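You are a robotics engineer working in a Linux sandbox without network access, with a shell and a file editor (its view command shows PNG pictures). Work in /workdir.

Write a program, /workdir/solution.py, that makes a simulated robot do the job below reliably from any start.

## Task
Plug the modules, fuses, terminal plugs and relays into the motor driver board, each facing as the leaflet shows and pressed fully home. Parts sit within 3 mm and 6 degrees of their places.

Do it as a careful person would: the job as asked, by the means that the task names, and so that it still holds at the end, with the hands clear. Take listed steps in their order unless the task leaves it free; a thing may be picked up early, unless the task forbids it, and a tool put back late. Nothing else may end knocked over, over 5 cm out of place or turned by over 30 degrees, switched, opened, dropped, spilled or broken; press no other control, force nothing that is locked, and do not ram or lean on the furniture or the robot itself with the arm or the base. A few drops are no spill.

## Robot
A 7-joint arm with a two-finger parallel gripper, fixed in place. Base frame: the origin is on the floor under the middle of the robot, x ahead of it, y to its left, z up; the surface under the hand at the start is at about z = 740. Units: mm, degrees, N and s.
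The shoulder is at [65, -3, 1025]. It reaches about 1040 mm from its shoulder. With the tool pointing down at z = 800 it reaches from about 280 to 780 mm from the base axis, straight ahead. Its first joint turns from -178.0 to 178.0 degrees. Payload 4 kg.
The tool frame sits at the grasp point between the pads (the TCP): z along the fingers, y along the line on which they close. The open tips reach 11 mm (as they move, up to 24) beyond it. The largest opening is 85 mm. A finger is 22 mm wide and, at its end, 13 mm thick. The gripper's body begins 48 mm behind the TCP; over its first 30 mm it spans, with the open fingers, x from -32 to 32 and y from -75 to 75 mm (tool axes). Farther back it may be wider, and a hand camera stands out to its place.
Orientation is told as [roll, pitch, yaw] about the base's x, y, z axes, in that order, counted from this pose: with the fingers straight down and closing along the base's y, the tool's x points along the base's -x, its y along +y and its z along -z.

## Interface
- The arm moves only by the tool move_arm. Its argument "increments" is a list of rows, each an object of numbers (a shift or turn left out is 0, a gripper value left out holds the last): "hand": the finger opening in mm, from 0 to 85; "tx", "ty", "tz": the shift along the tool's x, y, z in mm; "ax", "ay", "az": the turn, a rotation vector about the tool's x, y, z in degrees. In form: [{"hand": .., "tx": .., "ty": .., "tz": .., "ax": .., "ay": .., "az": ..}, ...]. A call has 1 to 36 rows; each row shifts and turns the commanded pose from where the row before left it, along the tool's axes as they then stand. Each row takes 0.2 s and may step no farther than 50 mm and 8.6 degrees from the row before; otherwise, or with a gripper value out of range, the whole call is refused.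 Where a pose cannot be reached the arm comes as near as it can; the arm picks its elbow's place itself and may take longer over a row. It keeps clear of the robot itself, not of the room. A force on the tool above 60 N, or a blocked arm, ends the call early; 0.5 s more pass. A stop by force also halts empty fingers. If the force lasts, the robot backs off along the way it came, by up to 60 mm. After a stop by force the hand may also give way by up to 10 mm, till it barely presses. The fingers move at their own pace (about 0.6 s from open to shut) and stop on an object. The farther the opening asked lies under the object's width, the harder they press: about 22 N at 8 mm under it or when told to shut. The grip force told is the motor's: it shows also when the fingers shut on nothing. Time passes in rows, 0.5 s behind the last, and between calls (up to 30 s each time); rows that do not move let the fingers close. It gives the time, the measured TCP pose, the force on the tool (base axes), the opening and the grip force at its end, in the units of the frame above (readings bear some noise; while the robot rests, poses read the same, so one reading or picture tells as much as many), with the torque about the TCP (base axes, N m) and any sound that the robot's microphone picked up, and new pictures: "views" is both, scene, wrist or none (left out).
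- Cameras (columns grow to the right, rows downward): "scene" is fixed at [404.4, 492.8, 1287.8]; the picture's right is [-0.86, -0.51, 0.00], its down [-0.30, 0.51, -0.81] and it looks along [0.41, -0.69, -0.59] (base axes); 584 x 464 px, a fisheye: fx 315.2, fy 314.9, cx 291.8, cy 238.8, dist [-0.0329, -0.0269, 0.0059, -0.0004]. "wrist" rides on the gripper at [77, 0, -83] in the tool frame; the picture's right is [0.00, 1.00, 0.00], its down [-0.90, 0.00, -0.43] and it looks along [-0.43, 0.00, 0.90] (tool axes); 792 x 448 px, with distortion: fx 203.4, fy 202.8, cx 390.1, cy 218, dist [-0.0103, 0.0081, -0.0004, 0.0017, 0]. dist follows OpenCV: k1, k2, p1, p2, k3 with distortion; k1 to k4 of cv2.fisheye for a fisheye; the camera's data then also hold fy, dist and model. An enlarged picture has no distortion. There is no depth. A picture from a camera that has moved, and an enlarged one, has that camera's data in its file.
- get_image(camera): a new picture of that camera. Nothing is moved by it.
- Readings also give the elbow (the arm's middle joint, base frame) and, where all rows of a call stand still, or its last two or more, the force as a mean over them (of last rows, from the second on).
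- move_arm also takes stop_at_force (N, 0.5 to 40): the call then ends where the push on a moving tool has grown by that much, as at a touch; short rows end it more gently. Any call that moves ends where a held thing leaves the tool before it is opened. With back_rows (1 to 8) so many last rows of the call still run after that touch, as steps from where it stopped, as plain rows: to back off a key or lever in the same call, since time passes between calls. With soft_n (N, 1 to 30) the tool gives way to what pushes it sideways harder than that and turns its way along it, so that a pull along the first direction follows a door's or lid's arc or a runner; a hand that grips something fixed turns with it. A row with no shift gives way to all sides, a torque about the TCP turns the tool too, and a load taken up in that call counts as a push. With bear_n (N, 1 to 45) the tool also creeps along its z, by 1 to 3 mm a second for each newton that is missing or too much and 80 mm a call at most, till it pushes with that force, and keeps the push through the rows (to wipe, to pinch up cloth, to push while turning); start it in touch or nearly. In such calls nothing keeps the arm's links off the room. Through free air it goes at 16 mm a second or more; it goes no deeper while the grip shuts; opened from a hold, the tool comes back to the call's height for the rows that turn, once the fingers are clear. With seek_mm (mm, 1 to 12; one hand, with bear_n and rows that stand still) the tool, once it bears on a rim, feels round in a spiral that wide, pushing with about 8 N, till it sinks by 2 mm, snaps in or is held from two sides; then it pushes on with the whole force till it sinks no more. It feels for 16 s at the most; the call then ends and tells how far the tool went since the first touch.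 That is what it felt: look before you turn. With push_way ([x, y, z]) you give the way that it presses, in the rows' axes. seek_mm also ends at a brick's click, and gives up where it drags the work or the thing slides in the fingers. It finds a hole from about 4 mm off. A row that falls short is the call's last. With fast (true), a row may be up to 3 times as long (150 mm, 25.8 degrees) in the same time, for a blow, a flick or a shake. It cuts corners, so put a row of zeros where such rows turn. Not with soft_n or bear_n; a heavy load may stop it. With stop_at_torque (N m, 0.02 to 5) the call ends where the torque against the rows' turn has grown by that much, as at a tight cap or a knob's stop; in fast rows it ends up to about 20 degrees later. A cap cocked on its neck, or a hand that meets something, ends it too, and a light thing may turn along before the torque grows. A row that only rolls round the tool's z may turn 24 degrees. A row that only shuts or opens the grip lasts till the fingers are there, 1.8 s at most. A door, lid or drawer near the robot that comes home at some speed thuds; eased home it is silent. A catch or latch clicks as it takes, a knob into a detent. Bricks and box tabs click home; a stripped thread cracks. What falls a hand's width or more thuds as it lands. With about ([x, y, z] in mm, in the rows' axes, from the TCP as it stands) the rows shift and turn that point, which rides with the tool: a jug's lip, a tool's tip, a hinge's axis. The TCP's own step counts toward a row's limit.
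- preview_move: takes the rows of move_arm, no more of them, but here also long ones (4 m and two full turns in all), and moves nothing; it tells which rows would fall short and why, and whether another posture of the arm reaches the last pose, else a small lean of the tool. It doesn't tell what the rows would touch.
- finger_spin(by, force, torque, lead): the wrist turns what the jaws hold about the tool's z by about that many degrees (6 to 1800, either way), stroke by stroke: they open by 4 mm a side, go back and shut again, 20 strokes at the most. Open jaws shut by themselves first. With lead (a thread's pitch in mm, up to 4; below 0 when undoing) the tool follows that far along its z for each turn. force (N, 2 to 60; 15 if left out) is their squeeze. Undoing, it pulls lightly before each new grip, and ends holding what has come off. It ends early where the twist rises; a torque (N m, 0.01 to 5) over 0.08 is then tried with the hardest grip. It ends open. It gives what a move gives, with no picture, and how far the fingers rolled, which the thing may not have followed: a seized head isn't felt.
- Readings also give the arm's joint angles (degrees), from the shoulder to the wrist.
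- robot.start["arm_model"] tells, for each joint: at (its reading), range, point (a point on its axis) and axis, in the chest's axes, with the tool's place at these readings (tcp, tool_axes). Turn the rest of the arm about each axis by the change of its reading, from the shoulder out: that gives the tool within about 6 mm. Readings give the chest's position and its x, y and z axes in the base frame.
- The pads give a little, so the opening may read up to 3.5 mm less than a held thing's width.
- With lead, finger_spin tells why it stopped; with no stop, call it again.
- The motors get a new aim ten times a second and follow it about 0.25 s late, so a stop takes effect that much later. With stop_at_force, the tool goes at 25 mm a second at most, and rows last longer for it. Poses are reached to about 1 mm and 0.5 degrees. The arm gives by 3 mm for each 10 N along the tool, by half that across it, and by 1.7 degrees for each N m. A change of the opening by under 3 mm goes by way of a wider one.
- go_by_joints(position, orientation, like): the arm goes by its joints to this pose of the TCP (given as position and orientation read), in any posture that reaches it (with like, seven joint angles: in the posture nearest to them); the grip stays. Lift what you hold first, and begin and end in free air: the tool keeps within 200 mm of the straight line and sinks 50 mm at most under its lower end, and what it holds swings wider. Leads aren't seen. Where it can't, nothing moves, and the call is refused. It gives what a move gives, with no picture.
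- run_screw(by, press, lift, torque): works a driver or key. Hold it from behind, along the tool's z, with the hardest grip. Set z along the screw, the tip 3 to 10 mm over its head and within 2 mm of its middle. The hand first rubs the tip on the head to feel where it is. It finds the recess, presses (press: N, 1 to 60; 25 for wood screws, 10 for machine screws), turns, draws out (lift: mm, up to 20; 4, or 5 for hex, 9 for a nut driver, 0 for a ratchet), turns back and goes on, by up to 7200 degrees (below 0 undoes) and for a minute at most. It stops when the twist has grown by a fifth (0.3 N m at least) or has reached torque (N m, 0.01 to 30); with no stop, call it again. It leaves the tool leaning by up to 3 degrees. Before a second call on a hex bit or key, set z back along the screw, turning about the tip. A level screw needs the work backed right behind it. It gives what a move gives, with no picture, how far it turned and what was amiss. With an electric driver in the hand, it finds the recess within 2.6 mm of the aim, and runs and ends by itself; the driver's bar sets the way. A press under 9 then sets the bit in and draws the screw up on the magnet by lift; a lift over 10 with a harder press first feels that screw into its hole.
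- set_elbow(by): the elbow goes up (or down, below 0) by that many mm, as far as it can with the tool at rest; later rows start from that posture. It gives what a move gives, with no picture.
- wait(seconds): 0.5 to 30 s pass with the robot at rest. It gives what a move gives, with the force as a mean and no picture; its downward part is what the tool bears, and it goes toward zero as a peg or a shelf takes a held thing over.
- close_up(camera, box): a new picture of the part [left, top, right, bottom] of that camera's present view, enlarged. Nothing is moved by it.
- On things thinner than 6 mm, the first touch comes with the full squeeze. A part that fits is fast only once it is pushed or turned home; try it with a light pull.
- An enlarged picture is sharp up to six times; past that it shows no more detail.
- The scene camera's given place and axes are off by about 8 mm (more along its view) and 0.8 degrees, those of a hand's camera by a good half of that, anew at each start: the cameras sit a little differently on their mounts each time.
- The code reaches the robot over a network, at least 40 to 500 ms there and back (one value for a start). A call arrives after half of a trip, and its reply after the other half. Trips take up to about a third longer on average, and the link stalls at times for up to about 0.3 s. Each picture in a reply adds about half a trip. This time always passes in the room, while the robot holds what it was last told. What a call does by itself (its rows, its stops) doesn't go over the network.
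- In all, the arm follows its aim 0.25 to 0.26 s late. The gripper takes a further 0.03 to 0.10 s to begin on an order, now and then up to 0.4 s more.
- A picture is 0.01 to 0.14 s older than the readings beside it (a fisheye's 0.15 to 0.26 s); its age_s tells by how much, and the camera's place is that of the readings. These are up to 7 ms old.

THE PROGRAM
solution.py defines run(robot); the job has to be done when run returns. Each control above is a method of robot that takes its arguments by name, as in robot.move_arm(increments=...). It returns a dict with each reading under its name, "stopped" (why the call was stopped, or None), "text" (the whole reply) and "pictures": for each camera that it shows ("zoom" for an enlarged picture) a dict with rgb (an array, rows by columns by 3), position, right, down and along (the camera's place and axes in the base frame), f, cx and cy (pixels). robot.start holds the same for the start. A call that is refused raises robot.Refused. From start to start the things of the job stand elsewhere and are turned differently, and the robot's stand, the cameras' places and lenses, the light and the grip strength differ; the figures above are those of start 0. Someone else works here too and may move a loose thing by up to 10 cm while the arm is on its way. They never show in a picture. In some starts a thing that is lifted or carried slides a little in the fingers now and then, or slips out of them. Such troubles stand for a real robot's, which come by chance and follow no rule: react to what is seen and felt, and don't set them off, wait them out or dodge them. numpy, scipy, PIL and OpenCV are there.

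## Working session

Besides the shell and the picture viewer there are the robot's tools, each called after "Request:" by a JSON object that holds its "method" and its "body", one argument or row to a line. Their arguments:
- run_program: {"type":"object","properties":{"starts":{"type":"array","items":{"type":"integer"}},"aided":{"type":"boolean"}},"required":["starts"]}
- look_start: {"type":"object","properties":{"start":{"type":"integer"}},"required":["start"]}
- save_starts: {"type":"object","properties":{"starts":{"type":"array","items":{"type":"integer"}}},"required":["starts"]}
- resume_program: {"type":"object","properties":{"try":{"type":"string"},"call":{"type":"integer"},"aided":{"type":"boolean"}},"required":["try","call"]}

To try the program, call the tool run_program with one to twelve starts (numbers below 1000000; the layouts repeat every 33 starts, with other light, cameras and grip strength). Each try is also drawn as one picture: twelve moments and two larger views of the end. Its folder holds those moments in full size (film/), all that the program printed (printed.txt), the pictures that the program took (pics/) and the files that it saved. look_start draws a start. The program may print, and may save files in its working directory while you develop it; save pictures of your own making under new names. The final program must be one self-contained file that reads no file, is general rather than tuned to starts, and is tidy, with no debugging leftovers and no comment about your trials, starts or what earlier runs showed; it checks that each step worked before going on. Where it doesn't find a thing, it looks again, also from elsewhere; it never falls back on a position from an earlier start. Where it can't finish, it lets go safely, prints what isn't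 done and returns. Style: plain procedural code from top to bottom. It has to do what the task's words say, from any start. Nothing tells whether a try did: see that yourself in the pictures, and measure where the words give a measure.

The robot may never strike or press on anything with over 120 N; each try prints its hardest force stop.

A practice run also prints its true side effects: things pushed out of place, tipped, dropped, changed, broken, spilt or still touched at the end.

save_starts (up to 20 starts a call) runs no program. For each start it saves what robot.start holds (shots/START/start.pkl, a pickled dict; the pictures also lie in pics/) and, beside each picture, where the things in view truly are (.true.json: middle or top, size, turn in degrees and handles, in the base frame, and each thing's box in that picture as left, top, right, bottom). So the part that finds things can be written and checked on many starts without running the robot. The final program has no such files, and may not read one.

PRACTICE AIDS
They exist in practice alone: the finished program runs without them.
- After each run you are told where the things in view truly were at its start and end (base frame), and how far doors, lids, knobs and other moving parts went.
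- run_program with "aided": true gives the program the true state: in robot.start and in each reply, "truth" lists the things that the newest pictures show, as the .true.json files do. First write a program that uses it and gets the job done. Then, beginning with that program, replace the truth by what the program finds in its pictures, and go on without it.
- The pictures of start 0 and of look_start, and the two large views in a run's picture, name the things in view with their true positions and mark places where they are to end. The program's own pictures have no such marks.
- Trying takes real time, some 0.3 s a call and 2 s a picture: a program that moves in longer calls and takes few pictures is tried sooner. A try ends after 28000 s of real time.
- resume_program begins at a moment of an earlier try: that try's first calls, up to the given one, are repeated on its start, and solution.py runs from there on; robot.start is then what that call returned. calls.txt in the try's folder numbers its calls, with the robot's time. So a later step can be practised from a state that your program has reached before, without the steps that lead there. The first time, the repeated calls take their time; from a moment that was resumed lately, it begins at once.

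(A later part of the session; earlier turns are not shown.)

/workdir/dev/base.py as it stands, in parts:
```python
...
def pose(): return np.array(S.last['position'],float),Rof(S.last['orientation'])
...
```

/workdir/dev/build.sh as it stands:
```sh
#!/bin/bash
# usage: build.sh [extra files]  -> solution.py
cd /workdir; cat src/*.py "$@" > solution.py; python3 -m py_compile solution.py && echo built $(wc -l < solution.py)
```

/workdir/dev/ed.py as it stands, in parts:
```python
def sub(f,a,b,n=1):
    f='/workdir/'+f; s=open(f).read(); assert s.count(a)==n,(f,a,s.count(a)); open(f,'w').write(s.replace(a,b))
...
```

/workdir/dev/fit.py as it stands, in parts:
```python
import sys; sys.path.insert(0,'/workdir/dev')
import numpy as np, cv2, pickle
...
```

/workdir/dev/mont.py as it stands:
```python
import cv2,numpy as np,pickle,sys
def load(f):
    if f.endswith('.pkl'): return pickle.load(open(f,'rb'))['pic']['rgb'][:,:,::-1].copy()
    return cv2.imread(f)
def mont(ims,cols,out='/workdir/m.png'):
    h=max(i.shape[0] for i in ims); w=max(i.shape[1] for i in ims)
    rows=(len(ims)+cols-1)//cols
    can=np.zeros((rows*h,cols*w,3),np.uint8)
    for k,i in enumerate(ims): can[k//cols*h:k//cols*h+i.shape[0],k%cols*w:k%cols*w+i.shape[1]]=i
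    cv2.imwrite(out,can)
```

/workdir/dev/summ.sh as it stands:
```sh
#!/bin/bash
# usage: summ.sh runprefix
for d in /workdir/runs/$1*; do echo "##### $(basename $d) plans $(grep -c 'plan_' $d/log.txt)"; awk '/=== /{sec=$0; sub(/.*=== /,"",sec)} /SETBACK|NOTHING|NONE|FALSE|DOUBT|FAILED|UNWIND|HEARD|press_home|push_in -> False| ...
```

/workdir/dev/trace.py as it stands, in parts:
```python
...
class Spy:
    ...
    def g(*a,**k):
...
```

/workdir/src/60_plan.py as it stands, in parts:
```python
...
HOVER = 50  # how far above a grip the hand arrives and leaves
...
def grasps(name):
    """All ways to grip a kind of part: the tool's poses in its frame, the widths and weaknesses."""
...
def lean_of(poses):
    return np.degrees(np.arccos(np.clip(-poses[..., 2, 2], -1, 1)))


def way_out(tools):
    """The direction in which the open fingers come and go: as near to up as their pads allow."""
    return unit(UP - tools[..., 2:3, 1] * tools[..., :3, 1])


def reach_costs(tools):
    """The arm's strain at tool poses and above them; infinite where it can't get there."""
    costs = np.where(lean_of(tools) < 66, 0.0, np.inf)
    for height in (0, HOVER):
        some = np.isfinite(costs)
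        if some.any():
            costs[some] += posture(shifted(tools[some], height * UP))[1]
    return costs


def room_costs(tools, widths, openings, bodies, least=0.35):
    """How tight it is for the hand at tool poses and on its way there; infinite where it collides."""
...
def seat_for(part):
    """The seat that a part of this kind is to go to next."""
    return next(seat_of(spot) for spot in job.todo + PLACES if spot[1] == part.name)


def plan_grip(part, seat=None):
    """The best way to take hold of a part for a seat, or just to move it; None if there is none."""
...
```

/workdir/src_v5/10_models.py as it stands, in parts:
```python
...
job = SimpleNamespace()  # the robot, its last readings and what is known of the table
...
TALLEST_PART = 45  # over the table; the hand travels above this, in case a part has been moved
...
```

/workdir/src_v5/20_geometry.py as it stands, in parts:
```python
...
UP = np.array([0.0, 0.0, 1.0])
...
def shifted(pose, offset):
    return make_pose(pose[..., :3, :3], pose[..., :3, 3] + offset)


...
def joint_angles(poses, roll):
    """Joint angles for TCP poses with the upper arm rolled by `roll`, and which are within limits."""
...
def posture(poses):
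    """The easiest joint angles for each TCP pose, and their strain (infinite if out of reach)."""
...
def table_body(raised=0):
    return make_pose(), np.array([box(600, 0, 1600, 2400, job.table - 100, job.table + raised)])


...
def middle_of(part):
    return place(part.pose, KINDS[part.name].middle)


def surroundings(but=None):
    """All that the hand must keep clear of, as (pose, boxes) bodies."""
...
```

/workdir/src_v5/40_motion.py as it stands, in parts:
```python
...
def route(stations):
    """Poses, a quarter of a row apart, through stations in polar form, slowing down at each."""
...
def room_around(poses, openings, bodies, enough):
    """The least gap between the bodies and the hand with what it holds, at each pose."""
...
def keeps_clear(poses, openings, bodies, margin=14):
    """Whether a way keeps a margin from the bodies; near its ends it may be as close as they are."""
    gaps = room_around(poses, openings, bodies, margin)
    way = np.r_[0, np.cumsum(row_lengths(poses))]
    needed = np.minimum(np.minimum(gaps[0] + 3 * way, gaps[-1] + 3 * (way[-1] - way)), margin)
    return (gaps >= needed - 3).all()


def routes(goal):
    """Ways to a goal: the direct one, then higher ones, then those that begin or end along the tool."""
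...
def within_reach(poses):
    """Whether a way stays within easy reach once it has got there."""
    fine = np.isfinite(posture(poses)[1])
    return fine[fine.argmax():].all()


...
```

Request:
{"method": "run_program", "body": {
  "starts": [16,1,3,4],
  "aided": true
}}

```text
start 16: the program ran to its end; ended at 1601 s after 829 calls; force stops 0; side effects: none; picture: runs/028_start16/film.png
truly, at the start (base frame, mm): plug-in relay middle [728.0, 203.0, 761.0], turned 48.0 degrees; plug-in relay middle [420.0, 127.0, 761.0], turned -15.0 degrees; plug-in relay middle [554.0, -200.0, 753.0], turned -90.0 degrees; stepper driver middle [509.0, 335.0, 755.0], turned 30.0 degrees; stepper driver middle [459.0, -3.0, 751.0], turned -15.0 degrees; stepper driver middle [459.0, -224.0, 747.0], turned 105.0 degrees; wide terminal plug middle [526.0, 212.0, 754.0], turned -108.0 degrees; wide terminal plug middle [619.0, -196.0, 750.0], turned 159.0 degrees; wide terminal plug middle [365.0, -63.0, 750.0], turned -122.0 degrees; display module middle [682.0, -288.0, 749.0], turned -85.0 degrees; processor module middle [415.0, -143.0, 747.0], turned 38.0 degrees; narrow terminal plug middle [371.0, 185.0, 750.0], turned 59.0 degrees; red blade fuse middle [464.0, 92.0, 744.0], turned 97.0 degrees; brown blade fuse middle [427.0, -331.0, 742.0], turned 93.0 degrees; grey blade fuse middle [826.0, 221.0, 742.0], turned -57.0 degrees; leaflet middle [844.0, -41.0, 873.0], turned -90.0 degrees
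truly, at the end (base frame, mm): plug-in relay middle [621.0, 30.0, 780.0], turned -89.0 degrees; plug-in relay middle [621.0, -20.0, 780.0], turned -90.0 degrees; plug-in relay middle [621.0, 80.0, 780.0], turned -90.0 degrees; stepper driver middle [561.0, 80.0, 767.0], turned -91.0 degrees; stepper driver middle [561.0, 30.0, 768.0], turned -89.0 degrees; stepper driver middle [561.0, -20.0, 767.0], turned -90.0 degrees; wide terminal plug middle [505.0, 30.0, 768.0], turned -89.0 degrees; wide terminal plug middle [505.0, 80.0, 768.0], turned -90.0 degrees; wide terminal plug middle [505.0, -20.0, 768.0], turned -90.0 degrees; display module middle [621.0, -80.0, 765.0], turned -90.0 degrees; processor module middle [561.0, -80.0, 763.0], turned -90.0 degrees; narrow terminal plug middle [505.0, -80.0, 767.0], turned -90.0 degrees; red blade fuse middle [507.0, -140.0, 768.0], turned 90.0 degrees; brown blade fuse middle [561.0, -140.0, 768.0], turned 90.0 degrees; grey blade fuse middle [621.0, -140.0, 768.0], turned 90.0 degrees; leaflet middle [844.0, -41.0, 873.0], turned -90.0 degrees
PROCESSOR: it isn't where it was
DRIVER 2: there is no free way for the arm
DRIVER 2: there is no free way for the arm
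All parts are home.

start 1: the program ran to its end; ended at 1377 s after 752 calls; force stops 0; side effects: none; picture: runs/028_start1/film.png
truly, at the start (base frame, mm): plug-in relay middle [767.0, 406.0, 761.0], turned 63.0 degrees; plug-in relay middle [619.0, 556.0, 761.0], turned 53.0 degrees; plug-in relay middle [538.0, -66.0, 765.0], turned -56.0 degrees; stepper driver middle [489.0, 129.0, 751.0], turned 4.0 degrees; stepper driver middle [465.0, 294.0, 751.0], turned 64.0 degrees; stepper driver middle [622.0, -63.0, 755.0], turned 101.0 degrees; wide terminal plug middle [446.0, 413.0, 750.0], turned 116.0 degrees; wide terminal plug middle [600.0, -311.0, 750.0], turned -12.0 degrees; wide terminal plug middle [422.0, -131.0, 750.0], turned -123.0 degrees; display module middle [562.0, -127.0, 755.0], turned 87.0 degrees; processor module middle [392.0, 309.0, 747.0], turned 111.0 degrees; narrow terminal plug middle [774.0, 284.0, 750.0], turned -86.0 degrees; red blade fuse middle [429.0, 515.0, 742.0], turned -175.0 degrees; brown blade fuse middle [705.0, -249.0, 742.0], turned 121.0 degrees; grey blade fuse middle [640.0, 410.0, 746.0], turned 106.0 degrees
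truly, at the end (base frame, mm): plug-in relay middle [671.0, 180.0, 780.0], turned -91.0 degrees; plug-in relay middle [671.0, 130.0, 780.0], turned -90.0 degrees; plug-in relay middle [671.0, 230.0, 780.0], turned -90.0 degrees; stepper driver middle [611.0, 180.0, 767.0], turned -90.0 degrees; stepper driver middle [611.0, 130.0, 767.0], turned -90.0 degrees; stepper driver middle [611.0, 230.0, 767.0], turned -90.0 degrees; wide terminal plug middle [555.0, 180.0, 767.0], turned -89.0 degrees; wide terminal plug middle [555.0, 130.0, 767.0], turned -89.0 degrees; wide terminal plug middle [555.0, 230.0, 767.0], turned -90.0 degrees; display module middle [671.0, 70.0, 765.0], turned -89.0 degrees; processor module middle [611.0, 69.0, 763.0], turned -90.0 degrees; narrow terminal plug middle [555.0, 70.0, 767.0], turned -90.0 degrees; red blade fuse middle [557.0, 10.0, 768.0], turned -90.0 degrees; brown blade fuse middle [611.0, 10.0, 768.0], turned -90.0 degrees; grey blade fuse middle [671.0, 10.0, 768.0], turned 90.0 degrees; leaflet middle [871.0, 33.0, 873.0], turned -84.0 degrees
All parts are home.

start 3: the program ran to its end; ended at 1399 s after 758 calls; force stops 0; side effects: none; picture: runs/028_start3/film.png
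truly, at the start (base frame, mm): plug-in relay middle [725.0, 377.0, 761.0], turned -113.0 degrees; plug-in relay middle [590.0, 247.0, 758.0], turned 90.0 degrees; plug-in relay middle [349.0, -297.0, 761.0], turned -78.0 degrees; stepper driver middle [603.0, 339.0, 755.0], turned -114.0 degrees; stepper driver middle [381.0, -64.0, 751.0], turned 130.0 degrees; stepper driver middle [411.0, -285.0, 751.0], turned -88.0 degrees; wide terminal plug middle [591.0, 294.0, 754.0], turned -158.0 degrees; wide terminal plug middle [677.0, -68.0, 750.0], turned -139.0 degrees; wide terminal plug middle [683.0, 13.0, 750.0], turned 14.0 degrees; display module middle [729.0, -336.0, 749.0], turned -169.0 degrees; processor module middle [680.0, 221.0, 747.0], turned -40.0 degrees; narrow terminal plug middle [504.0, 153.0, 754.0], turned -111.0 degrees; red blade fuse middle [473.0, 236.0, 744.0], turned 92.0 degrees; brown blade fuse middle [644.0, -185.0, 745.0], turned -93.0 degrees; grey blade fuse middle [684.0, 152.0, 742.0], turned -120.0 degrees; leaflet middle [840.0, 22.0, 873.0], turned -93.0 degrees
truly, at the end (base frame, mm): plug-in relay middle [621.0, 30.0, 780.0], turned -90.0 degrees; plug-in relay middle [621.0, -20.0, 781.0], turned -90.0 degrees; plug-in relay middle [621.0, 80.0, 780.0], turned -90.0 degrees; stepper driver middle [561.0, 30.0, 767.0], turned -90.0 degrees; stepper driver middle [561.0, 80.0, 767.0], turned -89.0 degrees; stepper driver middle [561.0, -20.0, 767.0], turned -90.0 degrees; wide terminal plug middle [505.0, -20.0, 767.0], turned -90.0 degrees; wide terminal plug middle [505.0, 80.0, 767.0], turned -90.0 degrees; wide terminal plug middle [505.0, 30.0, 767.0], turned -91.0 degrees; display module middle [621.0, -80.0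, 765.0], turned -90.0 degrees; processor module middle [561.0, -81.0, 763.0], turned -90.0 degrees; narrow terminal plug middle [505.0, -80.0, 767.0], turned -89.0 degrees; red blade fuse middle [507.0, -140.0, 768.0], turned -90.0 degrees; brown blade fuse middle [561.0, -140.0, 768.0], turned -90.0 degrees; grey blade fuse middle [621.0, -140.0, 768.0], turned 90.0 degrees; leaflet middle [840.0, 22.0, 873.0], turned -93.0 degrees
PROCESSOR: it isn't where it was
All parts are home.

start 4: the program ran to its end; ended at 1659 s after 832 calls; force stops 0; side effects: none; picture: runs/028_start4/film.png
truly, at the start (base frame, mm): plug-in relay middle [497.0, 367.0, 765.0], turned -19.0 degrees; plug-in relay middle [419.0, 262.0, 761.0], turned -125.0 degrees; plug-in relay middle [691.0, 272.0, 751.0], turned 176.0 degrees; stepper driver middle [792.0, 479.0, 751.0], turned -148.0 degrees; stepper driver middle [380.0, 469.0, 751.0], turned 146.0 degrees; stepper driver middle [699.0, 53.0, 747.0], turned 129.0 degrees; wide terminal plug middle [665.0, 444.0, 750.0], turned -15.0 degrees; wide terminal plug middle [656.0, -128.0, 750.0], turned 166.0 degrees; display module middle [505.0, -187.0, 749.0], turned 122.0 degrees; processor module middle [326.0, 431.0, 747.0], turned -91.0 degrees; red blade fuse middle [429.0, 372.0, 742.0], turned -162.0 degrees; brown blade fuse middle [590.0, -45.0, 746.0], turned 73.0 degrees; grey blade fuse middle [593.0, 440.0, 746.0], turned -78.0 degrees; leaflet middle [845.0, 208.0, 873.0], turned -97.0 degrees
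truly, at the end (base frame, mm): plug-in relay middle [621.0, 230.0, 780.0], turned -90.0 degrees; plug-in relay middle [621.0, 280.0, 780.0], turned -90.0 degrees; plug-in relay middle [621.0, 180.0, 780.0], turned -90.0 degrees; stepper driver middle [561.0, 180.0, 768.0], turned -89.0 degrees; stepper driver middle [561.0, 230.0, 768.0], turned -90.0 degrees; stepper driver middle [561.0, 280.0, 768.0], turned -91.0 degrees; wide terminal plug middle [505.0, 230.0, 767.0], turned -89.0 degrees; wide terminal plug middle [505.0, 280.0, 767.0], turned -90.0 degrees; wide terminal plug middle [505.0, 180.0, 768.0], turned -88.0 degrees; display module middle [621.0, 120.0, 765.0], turned -90.0 degrees; processor module middle [561.0, 119.0, 763.0], turned -90.0 degrees; narrow terminal plug middle [505.0, 120.0, 767.0], turned -88.0 degrees; red blade fuse middle [507.0, 60.0, 768.0], turned -90.0 degrees; brown blade fuse middle [561.0, 60.0, 768.0], turned -90.0 degrees; grey blade fuse middle [621.0, 60.0, 768.0], turned 90.0 degrees; leaflet middle [845.0, 208.0, 873.0], turned -97.0 degrees
PROCESSOR: the fingers didn't close on it as planned
MOTOR 1: there is no free way for the arm
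MOTOR 3: there is no free way for the arm
MOTOR 3: there is no free way for the arm
MOTOR 3: there is no free way for the arm
MOTOR 3: there is no free way for the arm
MOTOR 3: there is no free way for the arm
All parts are home.
```

```bash
cd /workdir; dev/summ.sh 028
```

```text
##### 028_start1 plans 18
[FUSE 5 A] 686.4 unwind UNWIND [31.3, 46.0, 48.1, 117.6, -118.5, 35.4, -74.2]
[RELAY 2]1213.9 push_in -> False snap False off [-0.1 -0.6 6.9] | 7.2:3 7.1:9 7.1:13 7.0:15 6.9:18
[RELAY 2]1234.2 push_in -> False snap False off [ 0.1 -0.1 7.2] | 7.5:3 7.4:8 7.3:11 7.3:14 7.2:17
[RELAY 2]1255.4 push_in -> False snap False off [ 0.6 -0.2 7.1] | 7.2:4 7.2:7 7.1:10 7.1:13 7.1:17
[RELAY 3]1377.3 END cpu 451 pics 127 todo []
##### 028_start16 plans 27
[PROCESSOR] 288.9 shift_seen -> None v44 agree 0.00
[PROCESSOR] 288.9 pick SETBACK it isn't where it was 
[PROCESSOR] 294.4 inspect -> NOTHING at [ 415. -143. 747.]
[PROCESSOR] 294.4 search_for ('processor module', array([ 414.67, -142.9 , 747.04]))
[DRIVER 2] 607.8 travel SETBACK there is no free way for the arm short 0
   (x2)
[FUSE 2 A] 855.6 plan_grip -> #13 NONE grey fuse [825.7 220.6 742.3] tilt 87 yaw 123
[FUSE 2 A] 855.6 plan_push -> #14 grey fuse [825.7 220.6 742.3] tilt 87 yaw 123 cost 6.7 PUSH [-0.87 0.5 0. ] L84 lean 29 up [ 0. 0.49 -0.87]
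[FUSE 2 A] 909.5 plan_grip -> #15 NONE grey fuse [794.9 238.3 742.3] tilt 87 yaw 141
[FUSE 2 A] 909.5 plan_push -> #16 grey fuse [794.9 238.3 742.3] tilt 87 yaw 141 cost 4.5 PUSH [-0.87 0.5 0. ] L56 lean 29 up [-0.48 0. -0.88]
[FUSE 5 A]1038.0 unwind UNWIND [-3.2, 47.2, 27.3, 133.0, -148.4, 60.5, -17.8]
[RELAY 3]1600.9 END cpu 584 pics 149 todo []
##### 028_start3 plans 21
[PROCESSOR] 301.1 shift_seen -> None v44 agree 0.00
[PROCESSOR] 301.1 pick SETBACK it isn't where it was 
[PROCESSOR] 308.7 inspect -> NOTHING at [680. 221. 747.]
[PROCESSOR] 308.7 search_for ('processor module', array([680.07, 221.22, 747.1 ]))
[FUSE 5 A] 645.2 plan_grip -> #8 NONE brown fuse [ 643.8 -184.6 744.9] tilt 86 yaw 87
[FUSE 5 A] 645.2 plan_push -> #9 brown fuse [ 643.8 -184.6 744.9] tilt 86 yaw 87 cost 2.1 PUSH [1. 0. 0.] L35 lean 6 up [ 0.01 0.1 -1. ]
[FUSE 5 A] 732.6 unwind UNWIND [8.0, 66.9, 66.4, 65.0, 117.7, -77.6, -129.7]
[FUSE 5 A] 757.5 unwind UNWIND [-23.6, 68.9, 70.5, 64.0, 119.0, -84.4, -147.2]
[RELAY 3]1399.2 END cpu 515 pics 133 todo []
##### 028_start4 plans 27
[PROCESSOR] 326.0 note -> HEARD None STOPPED stopped in row 3: the held thing left the tool; the commanded pose is now the measured one F [0.3, 0.1, -0.6] open 8.2
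[PROCESSOR] 327.7 pick SETBACK the fingers didn't close on it as planned 
[DRIVER 3] 725.7 unwind UNWIND [7.0, 82.9, -71.6, 69.2, 126.0, 43.1, -68.9]
[MOTOR 1] 978.7 travel SETBACK there is no free way for the arm short 0
   (x6)
[RELAY 3]1659.2 END cpu 552 pics 149 todo []
```

```bash
cd /workdir; grep -v search_pose runs/028_start4/log.txt | awk '$1>290 && $1<400' | cut -c1-210; echo; grep -v search_pose runs/028_start4/log.txt | awk '$1>960 && $1<1290' | grep -v 'measure_grip\|edge_to\|looks_home' | cut -c1-210; grep -v search_pose runs/028_start16/log.txt | awk '$1>590 && $1<680' | cut -c1-200
```

```text
 303.3   inspect -> FOUND stepper driver [791.6 479.2 751.2] tilt 0 yaw -148 lead 266 TRUE d[-0.4  0.2  0.2] tilt +0 yaw +0
 303.3  follow_up -> missing {}
 303.3  fill === PROCESSOR
 303.3   plan_grip -> #1 processor module [325.7 431.5 747. ] tilt 0 yaw -91 cost 2.6  w18 o27 lean 0/0 tried 0
 317.0    shift_seen -> [ 0.11 -0.02 -0.  ] v44 agree 0.94
 324.6    edge_to -> err [0.  0.  0.5] Fz -0.6
 326.0    note -> HEARD None STOPPED stopped in row 3: the held thing left the tool; the commanded pose is now the measured one F [0.3, 0.1, -0.6] open 8.2
 327.7   pick SETBACK the fingers didn't close on it as planned 
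 327.7   get_free 
 336.6   inspect -> FOUND processor module [327.3 431.4 746.9] tilt 0 yaw -89 lead 444 TRUE d[-0.7  0.4 -0.1] tilt +0 yaw -1
 336.6   plan_grip -> #2 processor module [327.3 431.4 746.9] tilt 0 yaw -89 cost 2.6  w18 o27 lean 0/0 tried 1
 364.9    shift_seen -> [ 0.11  0.14 -0.  ] v47 agree 0.93
 372.2    edge_to -> err [ 0.2  0.1 -0.4] Fz 0.7
 376.7    measure_grip -> processor module v48 agree 0.73 match 1.6 lead 266 r[ 0. -0.  0.] t[ 0.  -0.1  0.1] open 17.9  TRUE d[-0.5 -0.1  0.1] tilt -0 yaw +0
 385.4    measure_grip -> processor module v49 agree 0.79 match -0.1 lead 237 r[ 0. -0.  0.] t[ 0.   0.2 -0.1] open 17.9  TRUE d[-0.3  0.1 -0.4] tilt -1 yaw -0
 395.4    edge_to -> err [-0.1 -0.   0.5] Fz -0.2

 973.1    push_in -> True snap True off [0.3 0.6 0.8] | 6.6:2 5.8:6 4.5:9 3.7:9 0.8:8
 978.7  fill === MOTOR 1
 978.7   plan_grip -> #13 wide plug [ 655.4 -127.1  749.5] tilt 87 yaw 167 cost 11.2 ASIDE w20 o29 lean 18/83 tried 0
 978.7    travel SETBACK there is no free way for the arm short 0
 978.7   get_free 
 991.1   inspect -> FOUND wide plug [ 655.3 -127.   749.7] tilt 87 yaw 166 lead 154 TRUE d[-0.7  1.  -0.3] tilt -3 yaw -0
 991.1   plan_grip -> #14 wide plug [771.  -44.6 750.2] tilt 0 yaw -70 cost 4.7  w20 o24 lean 15/15 tried 0
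1008.3    shift_seen -> [-0.22  0.05 -0.  ] v96 agree 0.92
1053.9    push_in -> True snap True off [-0.2 -0.1  0.1] | 7.4:2 6.5:5 4.8:8 4.1:10 1.3:9 0.1:12
1059.3  fill === MOTOR 2
1059.3   plan_grip -> #15 wide plug [665.1 444.4 749.5] tilt 1 yaw -15 cost 2.5  w14 o23 lean 16/15 tried 0
1065.6    shift_seen -> [ 0.19 -0.1   0.  ] v100 agree 0.88
1103.5    push_in -> True snap True off [ 0.2 -0.5 -0.3] | 7.2:1 6.0:5 4.6:8 3.7:9 3.2:12 -0.3:10
1108.8  fill === MOTOR 3
1108.8   plan_grip -> #16 wide plug [ 655.3 -127.   749.7] tilt 87 yaw 166 cost 11.0 ASIDE w20 o29 lean 18/83 tried 1
1108.8    travel SETBACK there is no free way for the arm short 0
1108.8   get_free 
1120.5   inspect -> FOUND wide plug [ 655.4 -127.   749.5] tilt 87 yaw 166 lead 103 TRUE d[-0.6  1.  -0.5] tilt -3 yaw +0
1120.5   plan_grip -> #17 wide plug [ 655.4 -127.   749.5] tilt 87 yaw 166 cost 12.6 ASIDE w20 o29 lean 26/105 tried 2
1120.5    travel SETBACK there is no free way for the arm short 0
1120.5   get_free 
1140.2   inspect -> FOUND wide plug [ 655.6 -127.2  749.6] tilt 87 yaw 166 lead 144 TRUE d[-0.4  0.8 -0.4] tilt -3 yaw +0
1140.2   plan_grip -> #18 wide plug [ 655.6 -127.2  749.6] tilt 87 yaw 166 cost 12.0 ASIDE w20 o29 lean 32/60 tried 3
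1140.2    travel SETBACK there is no free way for the arm short 0
1140.2   get_free 
1159.8   inspect -> FOUND wide plug [ 655.4 -127.1  749.5] tilt 88 yaw 166 lead 110 TRUE d[-0.6  0.9 -0.5] tilt -2 yaw +0
1159.8   plan_grip -> #19 wide plug [ 655.4 -127.1  749.5] tilt 88 yaw 166 cost 12.0 ASIDE w20 o29 lean 25/105 tried 4
1159.8    travel SETBACK there is no free way for the arm short 0
1159.8   get_free 
1180.4   inspect -> FOUND wide plug [ 655.5 -126.8  750. ] tilt 86 yaw 166 lead 123 TRUE d[-0.5  1.2  0. ] tilt -4 yaw +0
1180.4   plan_grip -> #20 wide plug [ 655.5 -126.8  750. ] tilt 86 yaw 166 cost 11.7 ASIDE w20 o29 lean 30/60 tried 5
1180.4    travel SETBACK there is no free way for the arm short 0
1180.4   get_free 
1199.0   inspect -> FOUND wide plug [ 655.5 -127.1  749.7] tilt 86 yaw 166 lead 132 TRUE d[-0.5  0.9 -0.3] tilt -4 yaw +0
1199.0   plan_grip -> #21 wide plug [ 655.5 -127.1  749.7] tilt 86 yaw 166 cost 13.7 ASIDE w20 o29 lean 44/128 tried 6
1215.9    shift_seen -> [0. 0. 0.] v114 agree 0.49
1258.3    inspect -> FOUND wide plug [ 606.9 -261.4  747. ] tilt 90 yaw 161 lead 156 TRUE d[-0.1  0.6 -0. ] tilt -0 yaw -0
1258.3   put_aside -> wide plug [ 607.3 -261.3  748. ] tilt 90 yaw 160
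1258.3   plan_grip -> #22 wide plug [ 606.9 -261.4  747. ] tilt 90 yaw 161 cost 6.4  w20 o29 lean 52/37 tried 7
1279.1    shift_seen -> [-0.16 -0.08  0.  ] v119 agree 0.87
 596.6    edge_to -> err [-0.5 -0.1  0.5] Fz 1.2
 602.7    push_in -> True snap True off [-0.2 -0.4  0.2] | 5.7:1 5.1:4 3.6:7 2.9:9 0.2:10
 607.8   looks_home -> ok stepper driver v[71] agree 0.85 match 1.9 lead 195 d [ 0.   0.1 -0.1] ang 0.3
 607.8  fill === DRIVER 2
 607.8   plan_grip -> #7 stepper driver [ 458.9 -223.9  747.4] tilt 103 yaw 105 cost 14.0 ASIDE w12 o20 lean 58/45 tried 0
 607.8    travel SETBACK there is no free way for the arm short 0
 607.8   get_free 
 620.8   inspect -> FOUND stepper driver [ 459.1 -224.1  747.4] tilt 103 yaw 105 lead 236 TRUE d[ 0.1 -0.1  0.4] tilt -1 yaw +0
 620.8   plan_grip -> #8 stepper driver [ 459.1 -224.1  747.4] tilt 103 yaw 105 cost 15.6 ASIDE w12 o20 lean 51/52 tried 1
 620.8    travel SETBACK there is no free way for the arm short 0
 620.8   get_free 
 639.0   inspect -> FOUND stepper driver [ 458.8 -224.1  747.4] tilt 103 yaw 105 lead 150 TRUE d[-0.2 -0.1  0.4] tilt -1 yaw -0
 639.0   plan_grip -> #9 stepper driver [ 458.8 -224.1  747.4] tilt 103 yaw 105 cost 16.3 ASIDE w20 o29 lean 2/105 tried 2
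 653.1    shift_seen -> [ 0.08 -0.05  0.  ] v76 agree 0.96
 659.5    edge_to -> err [-0.2 -0.1  0.3] Fz -0.5
 664.0    measure_grip -> stepper driver v77 agree 0.84 match 2.3 lead 54 r[-0. -2. -1.] t[ 0.2 -0.3 -0.4] open 20.5 SLID TRUE d[-0.1  0.2  0.6] tilt +2 yaw +0
 675.6    measure_grip -> stepper driver v78 agree 0.85 match 1.8 lead 44 r[-0.  1. -0.] t[-0.1  0.1 -0.1] open 20.5  TRUE d[-0.2 -0.2 -0.2] tilt +1 yaw -0
```

```bash
cd /workdir; cat > dev/t20.py <<'E'
from lib import *
def load(f):
    for k,x in pickle.load(open(f,'rb')).items(): setattr(job,k,x)
    job.held=None; job.random=np.random.default_rng(0)
for f,name,pt in (('028_start4/plan13','wide plug',[655,-127,750]),('028_start4/plan17','wide plug',[655,-127,750]),('028_start16/plan07','stepper driver',[459,-224,747])):
    load('/workdir/runs/'+f+'.pkl')
    p=min(job.loose,key=lambda p:np.linalg.norm(middle_of(p)-pt))
    q=plan_grip(p,seat_for(p)); goal=shifted(q.tool,HOVER*way_out(q.tool))
    print(f,q.cost,lean_of(q.tool),'goal',goal[:3,3],posture(goal[None]),'z',goal[:3,2],'now',job.reading['joint angles'])
    op=[job.reading['opening'],q.opening]; C=Counter()
    for st in routes(goal):
        poses=route(st)
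        fine=np.isfinite(posture(poses[4::2])[1])
        k=(keeps_clear(poses,op,[table_body(TALLEST_PART)]),keeps_clear(poses,op,surroundings()),within_reach(poses[4::2]))
        C[k]+=1
        if C[k]==1:
            print(k,np.array(st).round().tolist())
            if not k[2]: print('  bad',np.flatnonzero(~fine),len(fine),[joint_angles(poses[4::2][~fine][:1],r)[0][0].round() for r in (0,35,-35)])
            if not k[1]: g=room_around(poses,op,surroundings(),14); print('  gaps',g.round()[-30:])
    print(C)
E
export OMP_NUM_THREADS=1; python3 dev/t20.py
```

```text
028_start4/plan13 11.15239619264176 18.35607374993697 goal [ 678.37 -130.52  821.87] (array([[0., 0., 0., 0., 0., 0., 0.]]), array([inf])) z [-0.31 -0.01 -0.95] now [4.8, 63.7, -0.7, 51.1, -2.8, 103.6, -7.3]
(np.False_, np.True_, np.False_) [[472.0, 7.0, -187.0, 5.0, 38.0, -10.0], [632.0, -12.0, -203.0, -4.0, 18.0, -91.0]]
  bad [22 23 24 25 26] 27 [array([ -8.,  75.,   0.,  18.,   3., 107., -83.]), array([ -4.,  77.,  35.,  18., -29., 108., -77.]), array([-13.,  77., -35.,  18.,  35., 109., -89.])]
(np.True_, np.True_, np.False_) [[472.0, 7.0, -187.0, 5.0, 38.0, -10.0], [472.0, 7.0, -187.0, 5.0, 38.0, -10.0], [632.0, -12.0, -195.0, -4.0, 18.0, -91.0], [632.0, -12.0, -203.0, -4.0, 18.0, -91.0]]
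  bad [22 23 24 25 26 27 28] 29 [array([ -8.,  75.,   0.,  17.,   3., 108., -83.]), array([ -4.,  76.,  35.,  17., -29., 109., -77.]), array([-13.,  76., -35.,  17.,  35., 110., -89.])]
Counter({(np.True_, np.True_, np.False_): 80, (np.False_, np.True_, np.False_): 1})
028_start4/plan17 12.580589512297175 26.192901049660446 goal [ 680.4  -131.85  822.89] (array([[0., 0., 0., 0., 0., 0., 0.]]), array([inf])) z [-0.23  0.38 -0.9 ] now [-29.2, 62.3, -12.2, 45.0, -10.2, 88.6, -10.6]
(np.True_, np.True_, np.False_) [[597.0, -15.0, -169.0, 23.0, 12.0, -19.0], [634.0, -12.0, -202.0, 19.0, 18.0, -95.0]]
  bad [15 16 17 18 19 20] 21 [array([-21.,  76.,   0.,  17., -18., 106., -75.]), array([-17.,  78.,  35.,  17., -50., 109., -70.]), array([-25.,  78., -35.,  17.,  15., 106., -81.])]
Counter({(np.True_, np.True_, np.False_): 81})
028_start16/plan07 14.04262618146648 58.386403935816915 goal [ 434.42 -227.76  815.21] (array([[-105.82,   68.32,  -55.  ,  130.67,   68.06,   -9.47,   24.02]]), array([2.47])) z [ 0.82  0.22 -0.52] now [-14.9, 46.1, -41.1, 89.9, 34.5, 57.0, -37.2]
(np.False_, np.True_, np.False_) [[507.0, 9.0, -182.0, -0.0, -0.0, -9.0], [438.0, -31.0, -210.0, 42.0, -41.0, 46.0]]
  bad [11] 17 [array([-52.,  41.,   0., 128.,  86., -45., -27.]), array([-27.,  47.,  35., 128.,  83., -69., -30.]), array([-77.,  47., -35., 128.,  87., -20., -24.])]
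(np.True_, np.True_, np.False_) [[507.0, 9.0, -182.0, -0.0, -0.0, -9.0], [507.0, 9.0, -182.0, -0.0, -0.0, -9.0], [438.0, -31.0, -195.0, 42.0, -41.0, 46.0], [438.0, -31.0, -210.0, 42.0, -41.0, 46.0]]
  bad [12 13] 19 [array([-56.,  41.,   0., 129.,  86., -48., -21.]), array([-31.,  47.,  35., 129.,  83., -72., -24.]), array([-81.,  47., -35., 129.,  87., -24., -19.])]
Counter({(np.True_, np.True_, np.False_): 80, (np.False_, np.True_, np.False_): 1})
```

```bash
cd /workdir; python3 - <<'E'
import sys; sys.path.insert(0,'/workdir/dev')
from ed import *
sub('src/60_plan.py','''    for height in (0, HOVER):
        some = np.isfinite(costs)
        if some.any():
            costs[some] += posture(shifted(tools[some], height * UP))[1]
    return costs
''','''    for weight, rise in ((1, 0), (0.5, HOVER * UP), (0.5, HOVER * way_out(tools))):
        some = np.isfinite(costs)
        if some.any():
            costs[some] += weight * posture(shifted(tools, rise)[some])[1]
    return costs
''')
E
export OMP_NUM_THREADS=1; python3 dev/t20.py | grep -v '^ \|^(' ; dev/build.sh dev/trace.py
```

```text
built 2516
Traceback (most recent call last):
  File "/workdir/dev/t20.py", line 8, in <module>
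    q=plan_grip(p,seat_for(p)); goal=shifted(q.tool,HOVER*way_out(q.tool))
                                             ^^^^^^
AttributeError: 'NoneType' object has no attribute 'tool'
```

Request:
{"method": "run_program", "body": {
  "starts": [6,7,8,12],
  "aided": true
}}

```text
start 6: the program ran to its end; ended at 1884 s after 875 calls; force stops 0; side effects: none; picture: runs/029_start6/film.png
truly, at the start (base frame, mm): plug-in relay middle [490.0, 481.0, 765.0], turned 43.0 degrees; plug-in relay middle [382.0, 161.0, 761.0], turned 133.0 degrees; plug-in relay middle [369.0, 88.0, 761.0], turned 4.0 degrees; stepper driver middle [518.0, 420.0, 755.0], turned -168.0 degrees; stepper driver middle [383.0, 428.0, 751.0], turned 155.0 degrees; wide terminal plug middle [392.0, 229.0, 750.0], turned 79.0 degrees; wide terminal plug middle [640.0, -276.0, 750.0], turned 64.0 degrees; wide terminal plug middle [304.0, -115.0, 750.0], turned 32.0 degrees; display module middle [554.0, -241.0, 749.0], turned -82.0 degrees; processor module middle [768.0, 394.0, 747.0], turned 85.0 degrees; narrow terminal plug middle [588.0, 423.0, 749.0], turned 45.0 degrees; red blade fuse middle [435.0, 327.0, 742.0], turned 21.0 degrees; brown blade fuse middle [404.0, -20.0, 742.0], turned -36.0 degrees; grey blade fuse middle [596.0, 466.0, 746.0], turned 33.0 degrees
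truly, at the end (base frame, mm): plug-in relay middle [621.0, 130.0, 780.0], turned -90.0 degrees; plug-in relay middle [621.0, 180.0, 780.0], turned -90.0 degrees; plug-in relay middle [621.0, 230.0, 780.0], turned -90.0 degrees; stepper driver middle [561.0, 180.0, 768.0], turned -92.0 degrees; stepper driver middle [561.0, 130.0, 767.0], turned -90.0 degrees; stepper driver middle [561.0, 230.0, 767.0], turned -90.0 degrees; wide terminal plug middle [505.0, 180.0, 768.0], turned -91.0 degrees; wide terminal plug middle [505.0, 130.0, 767.0], turned -90.0 degrees; wide terminal plug middle [505.0, 230.0, 767.0], turned -91.0 degrees; display module middle [621.0, 70.0, 765.0], turned -90.0 degrees; processor module middle [561.0, 70.0, 763.0], turned -90.0 degrees; narrow terminal plug middle [505.0, 70.0, 767.0], turned -90.0 degrees; red blade fuse middle [507.0, 10.0, 769.0], turned -90.0 degrees; brown blade fuse middle [561.0, 10.0, 768.0], turned -90.0 degrees; grey blade fuse middle [621.0, 10.0, 768.0], turned 90.0 degrees; leaflet middle [855.0, 108.0, 873.0], turned -85.0 degrees
All parts are home.

start 7: the program ran to its end; ended at 1593 s after 845 calls; force stops 0; side effects: none; picture: runs/029_start7/film.png
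truly, at the start (base frame, mm): plug-in relay middle [702.0, 92.0, 761.0], turned -39.0 degrees; plug-in relay middle [687.0, 14.0, 761.0], turned 88.0 degrees; plug-in relay middle [431.0, -229.0, 761.0], turned -22.0 degrees; stepper driver middle [459.0, 225.0, 747.0], turned 90.0 degrees; stepper driver middle [557.0, 367.0, 751.0], turned 23.0 degrees; stepper driver middle [449.0, -131.0, 747.0], turned 55.0 degrees; wide terminal plug middle [476.0, 181.0, 750.0], turned -180.0 degrees; wide terminal plug middle [590.0, -196.0, 750.0], turned -112.0 degrees; wide terminal plug middle [711.0, -106.0, 750.0], turned 75.0 degrees; display module middle [601.0, -381.0, 749.0], turned 49.0 degrees; processor module middle [711.0, 380.0, 747.0], turned -96.0 degrees; narrow terminal plug middle [556.0, 134.0, 750.0], turned -4.0 degrees; red blade fuse middle [748.0, 241.0, 742.0], turned -75.0 degrees; brown blade fuse middle [499.0, -359.0, 746.0], turned 76.0 degrees; grey blade fuse middle [365.0, -16.0, 742.0], turned -178.0 degrees
truly, at the end (base frame, mm): plug-in relay middle [621.0, 32.0, 781.0], turned -90.0 degrees; plug-in relay middle [621.0, -20.0, 780.0], turned -90.0 degrees; plug-in relay middle [621.0, 80.0, 780.0], turned -90.0 degrees; stepper driver middle [561.0, -20.0, 768.0], turned -90.0 degrees; stepper driver middle [560.0, 30.0, 768.0], turned -91.0 degrees; stepper driver middle [561.0, 80.0, 767.0], turned -89.0 degrees; wide terminal plug middle [505.0, 30.0, 768.0], turned -89.0 degrees; wide terminal plug middle [505.0, 80.0, 767.0], turned -90.0 degrees; wide terminal plug middle [505.0, -20.0, 767.0], turned -90.0 degrees; display module middle [621.0, -80.0, 765.0], turned -90.0 degrees; processor module middle [561.0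, -81.0, 763.0], turned -90.0 degrees; narrow terminal plug middle [505.0, -80.0, 767.0], turned -94.0 degrees; red blade fuse middle [507.0, -140.0, 768.0], turned -90.0 degrees; brown blade fuse middle [561.0, -140.0, 768.0], turned -90.0 degrees; grey blade fuse middle [621.0, -140.0, 768.0], turned 90.0 degrees; leaflet middle [847.0, -42.0, 873.0], turned -86.0 degrees
DRIVER 2: it slipped out of the fingers
MOTOR 3: it slipped out of the fingers
All parts are home.

start 8: the program ran to its end; ended at 1569 s after 752 calls; force stops 0; side effects: none; picture: runs/029_start8/film.png
truly, at the start (base frame, mm): plug-in relay middle [369.0, 191.0, 761.0], turned -3.0 degrees; plug-in relay middle [760.0, 317.0, 761.0], turned -151.0 degrees; plug-in relay middle [602.0, -155.0, 757.0], turned -13.0 degrees; stepper driver middle [745.0, 383.0, 751.0], turned -155.0 degrees; stepper driver middle [478.0, 7.0, 751.0], turned -12.0 degrees; stepper driver middle [462.0, -296.0, 751.0], turned 35.0 degrees; wide terminal plug middle [749.0, 173.0, 750.0], turned 74.0 degrees; wide terminal plug middle [550.0, -408.0, 750.0], turned 39.0 degrees; wide terminal plug middle [435.0, 8.0, 750.0], turned -132.0 degrees; display module middle [742.0, -170.0, 749.0], turned -111.0 degrees; processor module middle [479.0, 369.0, 747.0], turned -31.0 degrees; narrow terminal plug middle [497.0, 307.0, 750.0], turned -42.0 degrees; red blade fuse middle [682.0, 265.0, 746.0], turned -20.0 degrees; brown blade fuse middle [741.0, -315.0, 742.0], turned -146.0 degrees; grey blade fuse middle [591.0, 264.0, 746.0], turned -36.0 degrees
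truly, at the end (base frame, mm): plug-in relay middle [671.0, 30.0, 780.0], turned -90.0 degrees; plug-in relay middle [671.0, 80.0, 780.0], turned -90.0 degrees; plug-in relay middle [671.0, 130.0, 780.0], turned -89.0 degrees; stepper driver middle [611.0, 80.0, 767.0], turned -91.0 degrees; stepper driver middle [611.0, 130.0, 767.0], turned -90.0 degrees; stepper driver middle [611.0, 30.0, 767.0], turned -91.0 degrees; wide terminal plug middle [555.0, 80.0, 767.0], turned -89.0 degrees; wide terminal plug middle [555.0, 30.0, 768.0], turned -90.0 degrees; wide terminal plug middle [555.0, 130.0, 767.0], turned -91.0 degrees; display module middle [671.0, -30.0, 765.0], turned -90.0 degrees; processor module middle [611.0, -31.0, 763.0], turned -90.0 degrees; narrow terminal plug middle [555.0, -30.0, 767.0], turned -90.0 degrees; red blade fuse middle [557.0, -90.0, 768.0], turned 90.0 degrees; brown blade fuse middle [611.0, -90.0, 768.0], turned 90.0 degrees; grey blade fuse middle [671.0, -90.0, 768.0], turned 90.0 degrees; leaflet middle [909.0, -47.0, 873.0], turned -83.0 degrees
All parts are home.

start 12: the program ran to its end; ended at 1851 s after 979 calls; force stops 0; side effects: none; picture: runs/029_start12/film.png
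truly, at the start (base frame, mm): plug-in relay middle [476.0, 256.0, 754.0], turned 0.0 degrees; plug-in relay middle [433.0, -1.0, 761.0], turned -151.0 degrees; plug-in relay middle [680.0, -33.0, 761.0], turned 77.0 degrees; stepper driver middle [734.0, 287.0, 751.0], turned 106.0 degrees; stepper driver middle [807.0, 305.0, 751.0], turned 119.0 degrees; stepper driver middle [697.0, -128.0, 751.0], turned -165.0 degrees; wide terminal plug middle [420.0, 76.0, 750.0], turned 122.0 degrees; wide terminal plug middle [523.0, -75.0, 755.0], turned 120.0 degrees; wide terminal plug middle [694.0, 87.0, 750.0], turned 119.0 degrees; display module middle [591.0, -301.0, 749.0], turned -166.0 degrees; processor module middle [395.0, 342.0, 747.0], turned -27.0 degrees; narrow terminal plug middle [427.0, 202.0, 750.0], turned 100.0 degrees; red blade fuse middle [744.0, 371.0, 742.0], turned 67.0 degrees; brown blade fuse middle [649.0, -309.0, 742.0], turned -104.0 degrees; grey blade fuse middle [535.0, 245.0, 744.0], turned 167.0 degrees
truly, at the end (base frame, mm): plug-in relay middle [621.0, 130.0, 780.0], turned -90.0 degrees; plug-in relay middle [621.0, 180.0, 780.0], turned -90.0 degrees; plug-in relay middle [621.0, 80.0, 780.0], turned -91.0 degrees; stepper driver middle [561.0, 130.0, 768.0], turned -91.0 degrees; stepper driver middle [561.0, 80.0, 767.0], turned -90.0 degrees; stepper driver middle [561.0, 180.0, 767.0], turned -90.0 degrees; wide terminal plug middle [505.0, 180.0, 768.0], turned -90.0 degrees; wide terminal plug middle [506.0, 80.0, 767.0], turned -90.0 degrees; wide terminal plug middle [505.0, 130.0, 768.0], turned -89.0 degrees; display module middle [621.0, 20.0, 765.0], turned -90.0 degrees; processor module middle [561.0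, 20.0, 763.0], turned -90.0 degrees; narrow terminal plug middle [505.0, 20.0, 767.0], turned -91.0 degrees; red blade fuse middle [507.0, -40.0, 768.0], turned 90.0 degrees; brown blade fuse middle [561.0, -40.0, 768.0], turned -90.0 degrees; grey blade fuse middle [621.0, -40.0, 769.0], turned 90.0 degrees; leaflet middle [842.0, 27.0, 873.0], turned -92.0 degrees
FUSE 10 A: it slipped out of the fingers
MOTOR 1: it isn't where it was
RELAY 3: it slipped out of the fingers
All parts are home.
```

```bash
cd /workdir; dev/summ.sh 029; export OMP_NUM_THREADS=1; cat > dev/t21.py <<'E'
from lib import *
def load(f):
    for k,x in pickle.load(open(f,'rb')).items(): setattr(job,k,x)
    job.held=None; job.random=np.random.default_rng(0)
for f in ('13','21'):
    load('/workdir/runs/028_start4/plan%s.pkl'%f)
    p=min(job.loose,key=lambda p:np.linalg.norm(middle_of(p)-[655,-127,750])); o=grasps(p.name); t=p.pose@o.poses
    room=np.isfinite(room_costs(t,o.widths,o.widths+4,surroundings(p)))
    R=[np.isfinite(posture(shifted(t,r))[1]) for r in (0,HOVER*UP,HOVER*way_out(t))]
    print(p.pose.round(2),room.sum(),[(room&r).sum() for r in R],(room&R[0]&R[1]).sum(),(room&R[0]&R[1]&R[2]).sum(),lean_of(t[room&R[0]&R[1]&R[2]]))
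    print(way_out(t[room&R[0]&R[1]])[:3],[(q.name,middle_of(q).round()) for q in job.loose])
E
python3 dev/t21.py
```

```text
##### 029_start12 plans 30
[] 209.7 inspect -> NOTHING at [683. -34. 749.]
[] 265.0 inspect -> NOTHING at [438. -14. 749.]
[] 265.0 follow_up -> missing {'relay': 1}
[] 265.0 search_for ('relay',)
[DRIVER 3] 595.4 plan_grip -> #6 NONE stepper driver [806.7 305.2 751.3] tilt 0 yaw 119
[DRIVER 3] 595.4 plan_push -> #7 stepper driver [806.7 305.2 751.3] tilt 0 yaw 119 cost 2.9 PUSH [0. 1. 0.] L42 lean 23 up [ 0.09 -0.39 -0.92]
[FUSE 10 A] 873.9 plug_in -> FALSE
[FUSE 10 A] 883.5 note -> HEARD None STOPPED stopped in row 19: the held thing left the tool; the commanded pose is now the measured on F [-0.9, -0.2, -0.5] open 9.8
[FUSE 10 A] 883.5 travel SETBACK it slipped out of the fingers short 0
[FUSE 10 A] 883.5 search_for ('red fuse', array([ 379.19, -224.02, 828.75]))
[FUSE 10 A] 950.5 push_in -> False snap False off [3.4 0.3 1. ] | 7.9:4 6.4:8 5.0:8 3.3:10 2.0:11 1.0:13
[FUSE 10 A] 969.9 push_in -> True snap False off [-1.4 1.6 -1.1] | 5.9:3 5.4:9 4.3:10 -0.3:12 -0.5:12 -0.8:17 -0.9:20 -1.1:28
[FUSE 10 A] 983.7 make_sure -> False
[MOTOR 1]1106.4 shift_seen -> None v121 agree 0.15
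[MOTOR 1]1106.4 pick SETBACK it isn't where it was 
[MOTOR 1]1138.7 plug_in -> FALSE
[RELAY 3]1563.8 plan_grip -> #25 NONE relay [713.3 8.3 751. ] tilt 90 yaw -141
[RELAY 3]1563.8 plan_push -> #26 relay [713.3 8.3 751. ] tilt 90 yaw -141 cost 1.8 PUSH [-0.5 -0.87 0. ] L42 lean 9 up [ 0.1 0.11 -0.99]
[RELAY 3]1614.2 plan_grip -> #27 NONE relay [708. -20.7 750.9] tilt 90 yaw 128
[RELAY 3]1614.2 plan_push -> #28 relay [708. -20.7 750.9] tilt 90 yaw 128 cost 2.1 PUSH [-0.26 -0.97 0. ] L70 lean 15 up [ 0.26 -0. -0.97]
[RELAY 3]1729.0 note -> HEARD None STOPPED stopped in row 17: the held thing left the tool; the commanded pose is now the measured on F [-0.1, -0.8, -0.3] open 17.6
[RELAY 3]1729.0 travel SETBACK it slipped out of the fingers short 0
[RELAY 3]1729.0 search_for ('relay', array([ 610.47, -281.92, 828.1 ]))
[RELAY 3]1730.3 follow_up -> missing {'relay': 1}
[RELAY 3]1851.2 END cpu 655 pics 178 todo []
##### 029_start6 plans 18
[] 306.8 follow_up -> missing {'narrow plug': 1}
[] 306.8 search_for ('narrow plug',)
[] 404.2 follow_up -> missing {'narrow plug': 1}
[] 521.6 inspect -> NOTHING at [519. 270. 749.]
[] 553.9 inspect -> NOTHING at [391. 150. 749.]
[] 562.3 inspect -> NOTHING at [527. 415. 749.]
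[] 571.1 inspect -> NOTHING at [505. 470. 749.]
[] 590.4 inspect -> NOTHING at [565. 270. 749.]
[] 590.4 follow_up -> missing {'narrow plug': 1}
[FUSE 5 A]1228.3 push_in -> False snap False off [ 0.6 -0.4 5.5] | 6.0:4 5.7:6 5.6:9 5.5:15 5.5:20
[RELAY 3]1884.2 END cpu 564 pics 183 todo []
##### 029_start7 plans 22
[DRIVER 2] 615.1 unwind UNWIND [34.4, 63.6, 36.7, 80.8, 124.8, -101.7, -11.0]
[DRIVER 2] 666.5 note -> HEARD None STOPPED stopped in row 10: the held thing left the tool; the commanded pose is now the measured on F [1.1, -2.1, -0.8] open 0.0
[DRIVER 2] 666.5 travel SETBACK it slipped out of the fingers short 0
[DRIVER 2] 666.5 search_for ('stepper driver', array([587.08, 209.53, 824.29]))
[MOTOR 3]1103.9 pick SETBACK it slipped out of the fingers 
[MOTOR 3]1103.9 search_for ('wide plug', array([ 710.88, -106.55, 800.65]))
[RELAY 2]1400.2 push_in -> False snap False off [ 0.6 -0.1 7.9] | 8.0:5 8.0:10 7.9:13 7.9:17
[RELAY 2]1421.5 push_in -> False snap False off [0. 0.5 8.3] | 8.3:5 8.3:7 8.3:12 8.3:15
[RELAY 2]1443.7 push_in -> False snap False off [-0.4 0.1 8.3] | 8.4:6 8.4:12 8.4:15 8.3:17
[RELAY 3]1592.9 END cpu 524 pics 146 todo []
##### 029_start8 plans 26
[FUSE 2 A] 598.4 plan_grip -> #6 NONE grey fuse [590.9 264.4 747.8] tilt 72 yaw -36
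[FUSE 2 A] 598.4 plan_push -> #7 grey fuse [590.9 264.4 747.8] tilt 72 yaw -36 cost 2.1 PUSH [-0.26 0.97 0. ] L35 lean 5 up [-0.02 0.09 -1. ]
[FUSE 2 A] 641.0 plan_grip -> #8 NONE grey fuse [593.8 288.8 746.2] tilt 87 yaw -32
[FUSE 2 A] 641.0 plan_push -> #9 grey fuse [593.8 288.8 746.2] tilt 87 yaw -32 cost 2.5 PUSH [0.26 0.97 0. ] L35 lean 0 up [ 0. 0. -1.]
[FUSE 2 A] 694.6 plan_grip -> #10 NONE grey fuse [595.2 299.1 746.2] tilt 87 yaw -15
[FUSE 2 A] 694.6 plan_push -> #11 grey fuse [595.2 299.1 746.2] tilt 87 yaw -15 cost 2.6 PUSH [0.26 0.97 0. ] L28 lean 0 up [ 0. 0. -1.]
[FUSE 2 A] 738.7 plan_grip -> #12 NONE grey fuse [600.2 318.7 746.2] tilt 87 yaw -14
[FUSE 2 A] 738.7 plan_push -> #13 grey fuse [600.2 318.7 746.2] tilt 87 yaw -14 cost 3.0 PUSH [-0.26 0.97 0. ] L70 lean 4 up [-0.07 0. -1. ]
[FUSE 2 A] 785.1 plan_grip -> #14 NONE grey fuse [600.1 318.9 746.2] tilt 87 yaw -15
[FUSE 2 A] 785.1 plan_push -> #15 grey fuse [600.1 318.9 746.2] tilt 87 yaw -15 cost 4.1 PUSH [ 1. -0. 0.] L14 lean 17 up [-0.01 -0.29 -0.96]
[RELAY 3]1480.3 push_in -> False snap False off [0.5 0.8 6.5] | 6.6:1 6.6:5 6.6:7 6.5:12 6.5:15
[RELAY 3]1569.2 END cpu 499 pics 126 todo []
[[  -0.93    0.29    0.24  655.47]
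 [   0.22   -0.12    0.97 -129.41]
 [   0.3     0.95    0.05  751.41]
 [   0.      0.      0.      1.  ]] 1049 [np.int64(1004), np.int64(1011), np.int64(0)] 1004 0 []
[[ 0.3  -0.07  0.95]
 [ 0.3  -0.07  0.95]
 [ 0.3  -0.07  0.95]] [('relay', array([419., 262., 761.])), ('relay', array([497., 367., 765.])), ('wide plug', array([665., 444., 749.])), ('narrow plug', array([700., 315., 750.])), ('relay', array([691., 272., 751.])), ('wide plug', array([ 655., -127.,  750.])), ('wide plug', array([771., -45., 750.]))]
[[  -0.93    0.28    0.26  655.49]
 [   0.23   -0.14    0.96 -129.43]
 [   0.3     0.95    0.06  751.58]
 [   0.      0.      0.      1.  ]] 1104 [np.int64(1050), np.int64(1051), np.int64(52)] 1050 52 [65.08 65.08 65.08 58.03 58.03 58.03 58.03 58.03 51.06 51.06 51.06 51.06 51.06 51.06 51.06 51.06 51.06 51.06 51.06 51.06 44.22 44.22 44.22 44.22 44.22 44.22 44.22 44.22 44.22 44.22 44.22 44.22 44.22
 44.22 37.56 37.56 37.56 37.56 37.56 37.56 37.56 37.56 37.56 37.56 37.56 37.56 31.22 31.22 31.22 31.22 31.22 31.22]
[[ 0.29 -0.07  0.95]
 [ 0.29 -0.07  0.95]
 [ 0.29 -0.07  0.95]] [('relay', array([419., 262., 761.])), ('relay', array([497., 367., 765.])), ('narrow plug', array([700., 315., 750.])), ('relay', array([691., 272., 751.])), ('wide plug', array([ 655., -127.,  750.]))]
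```

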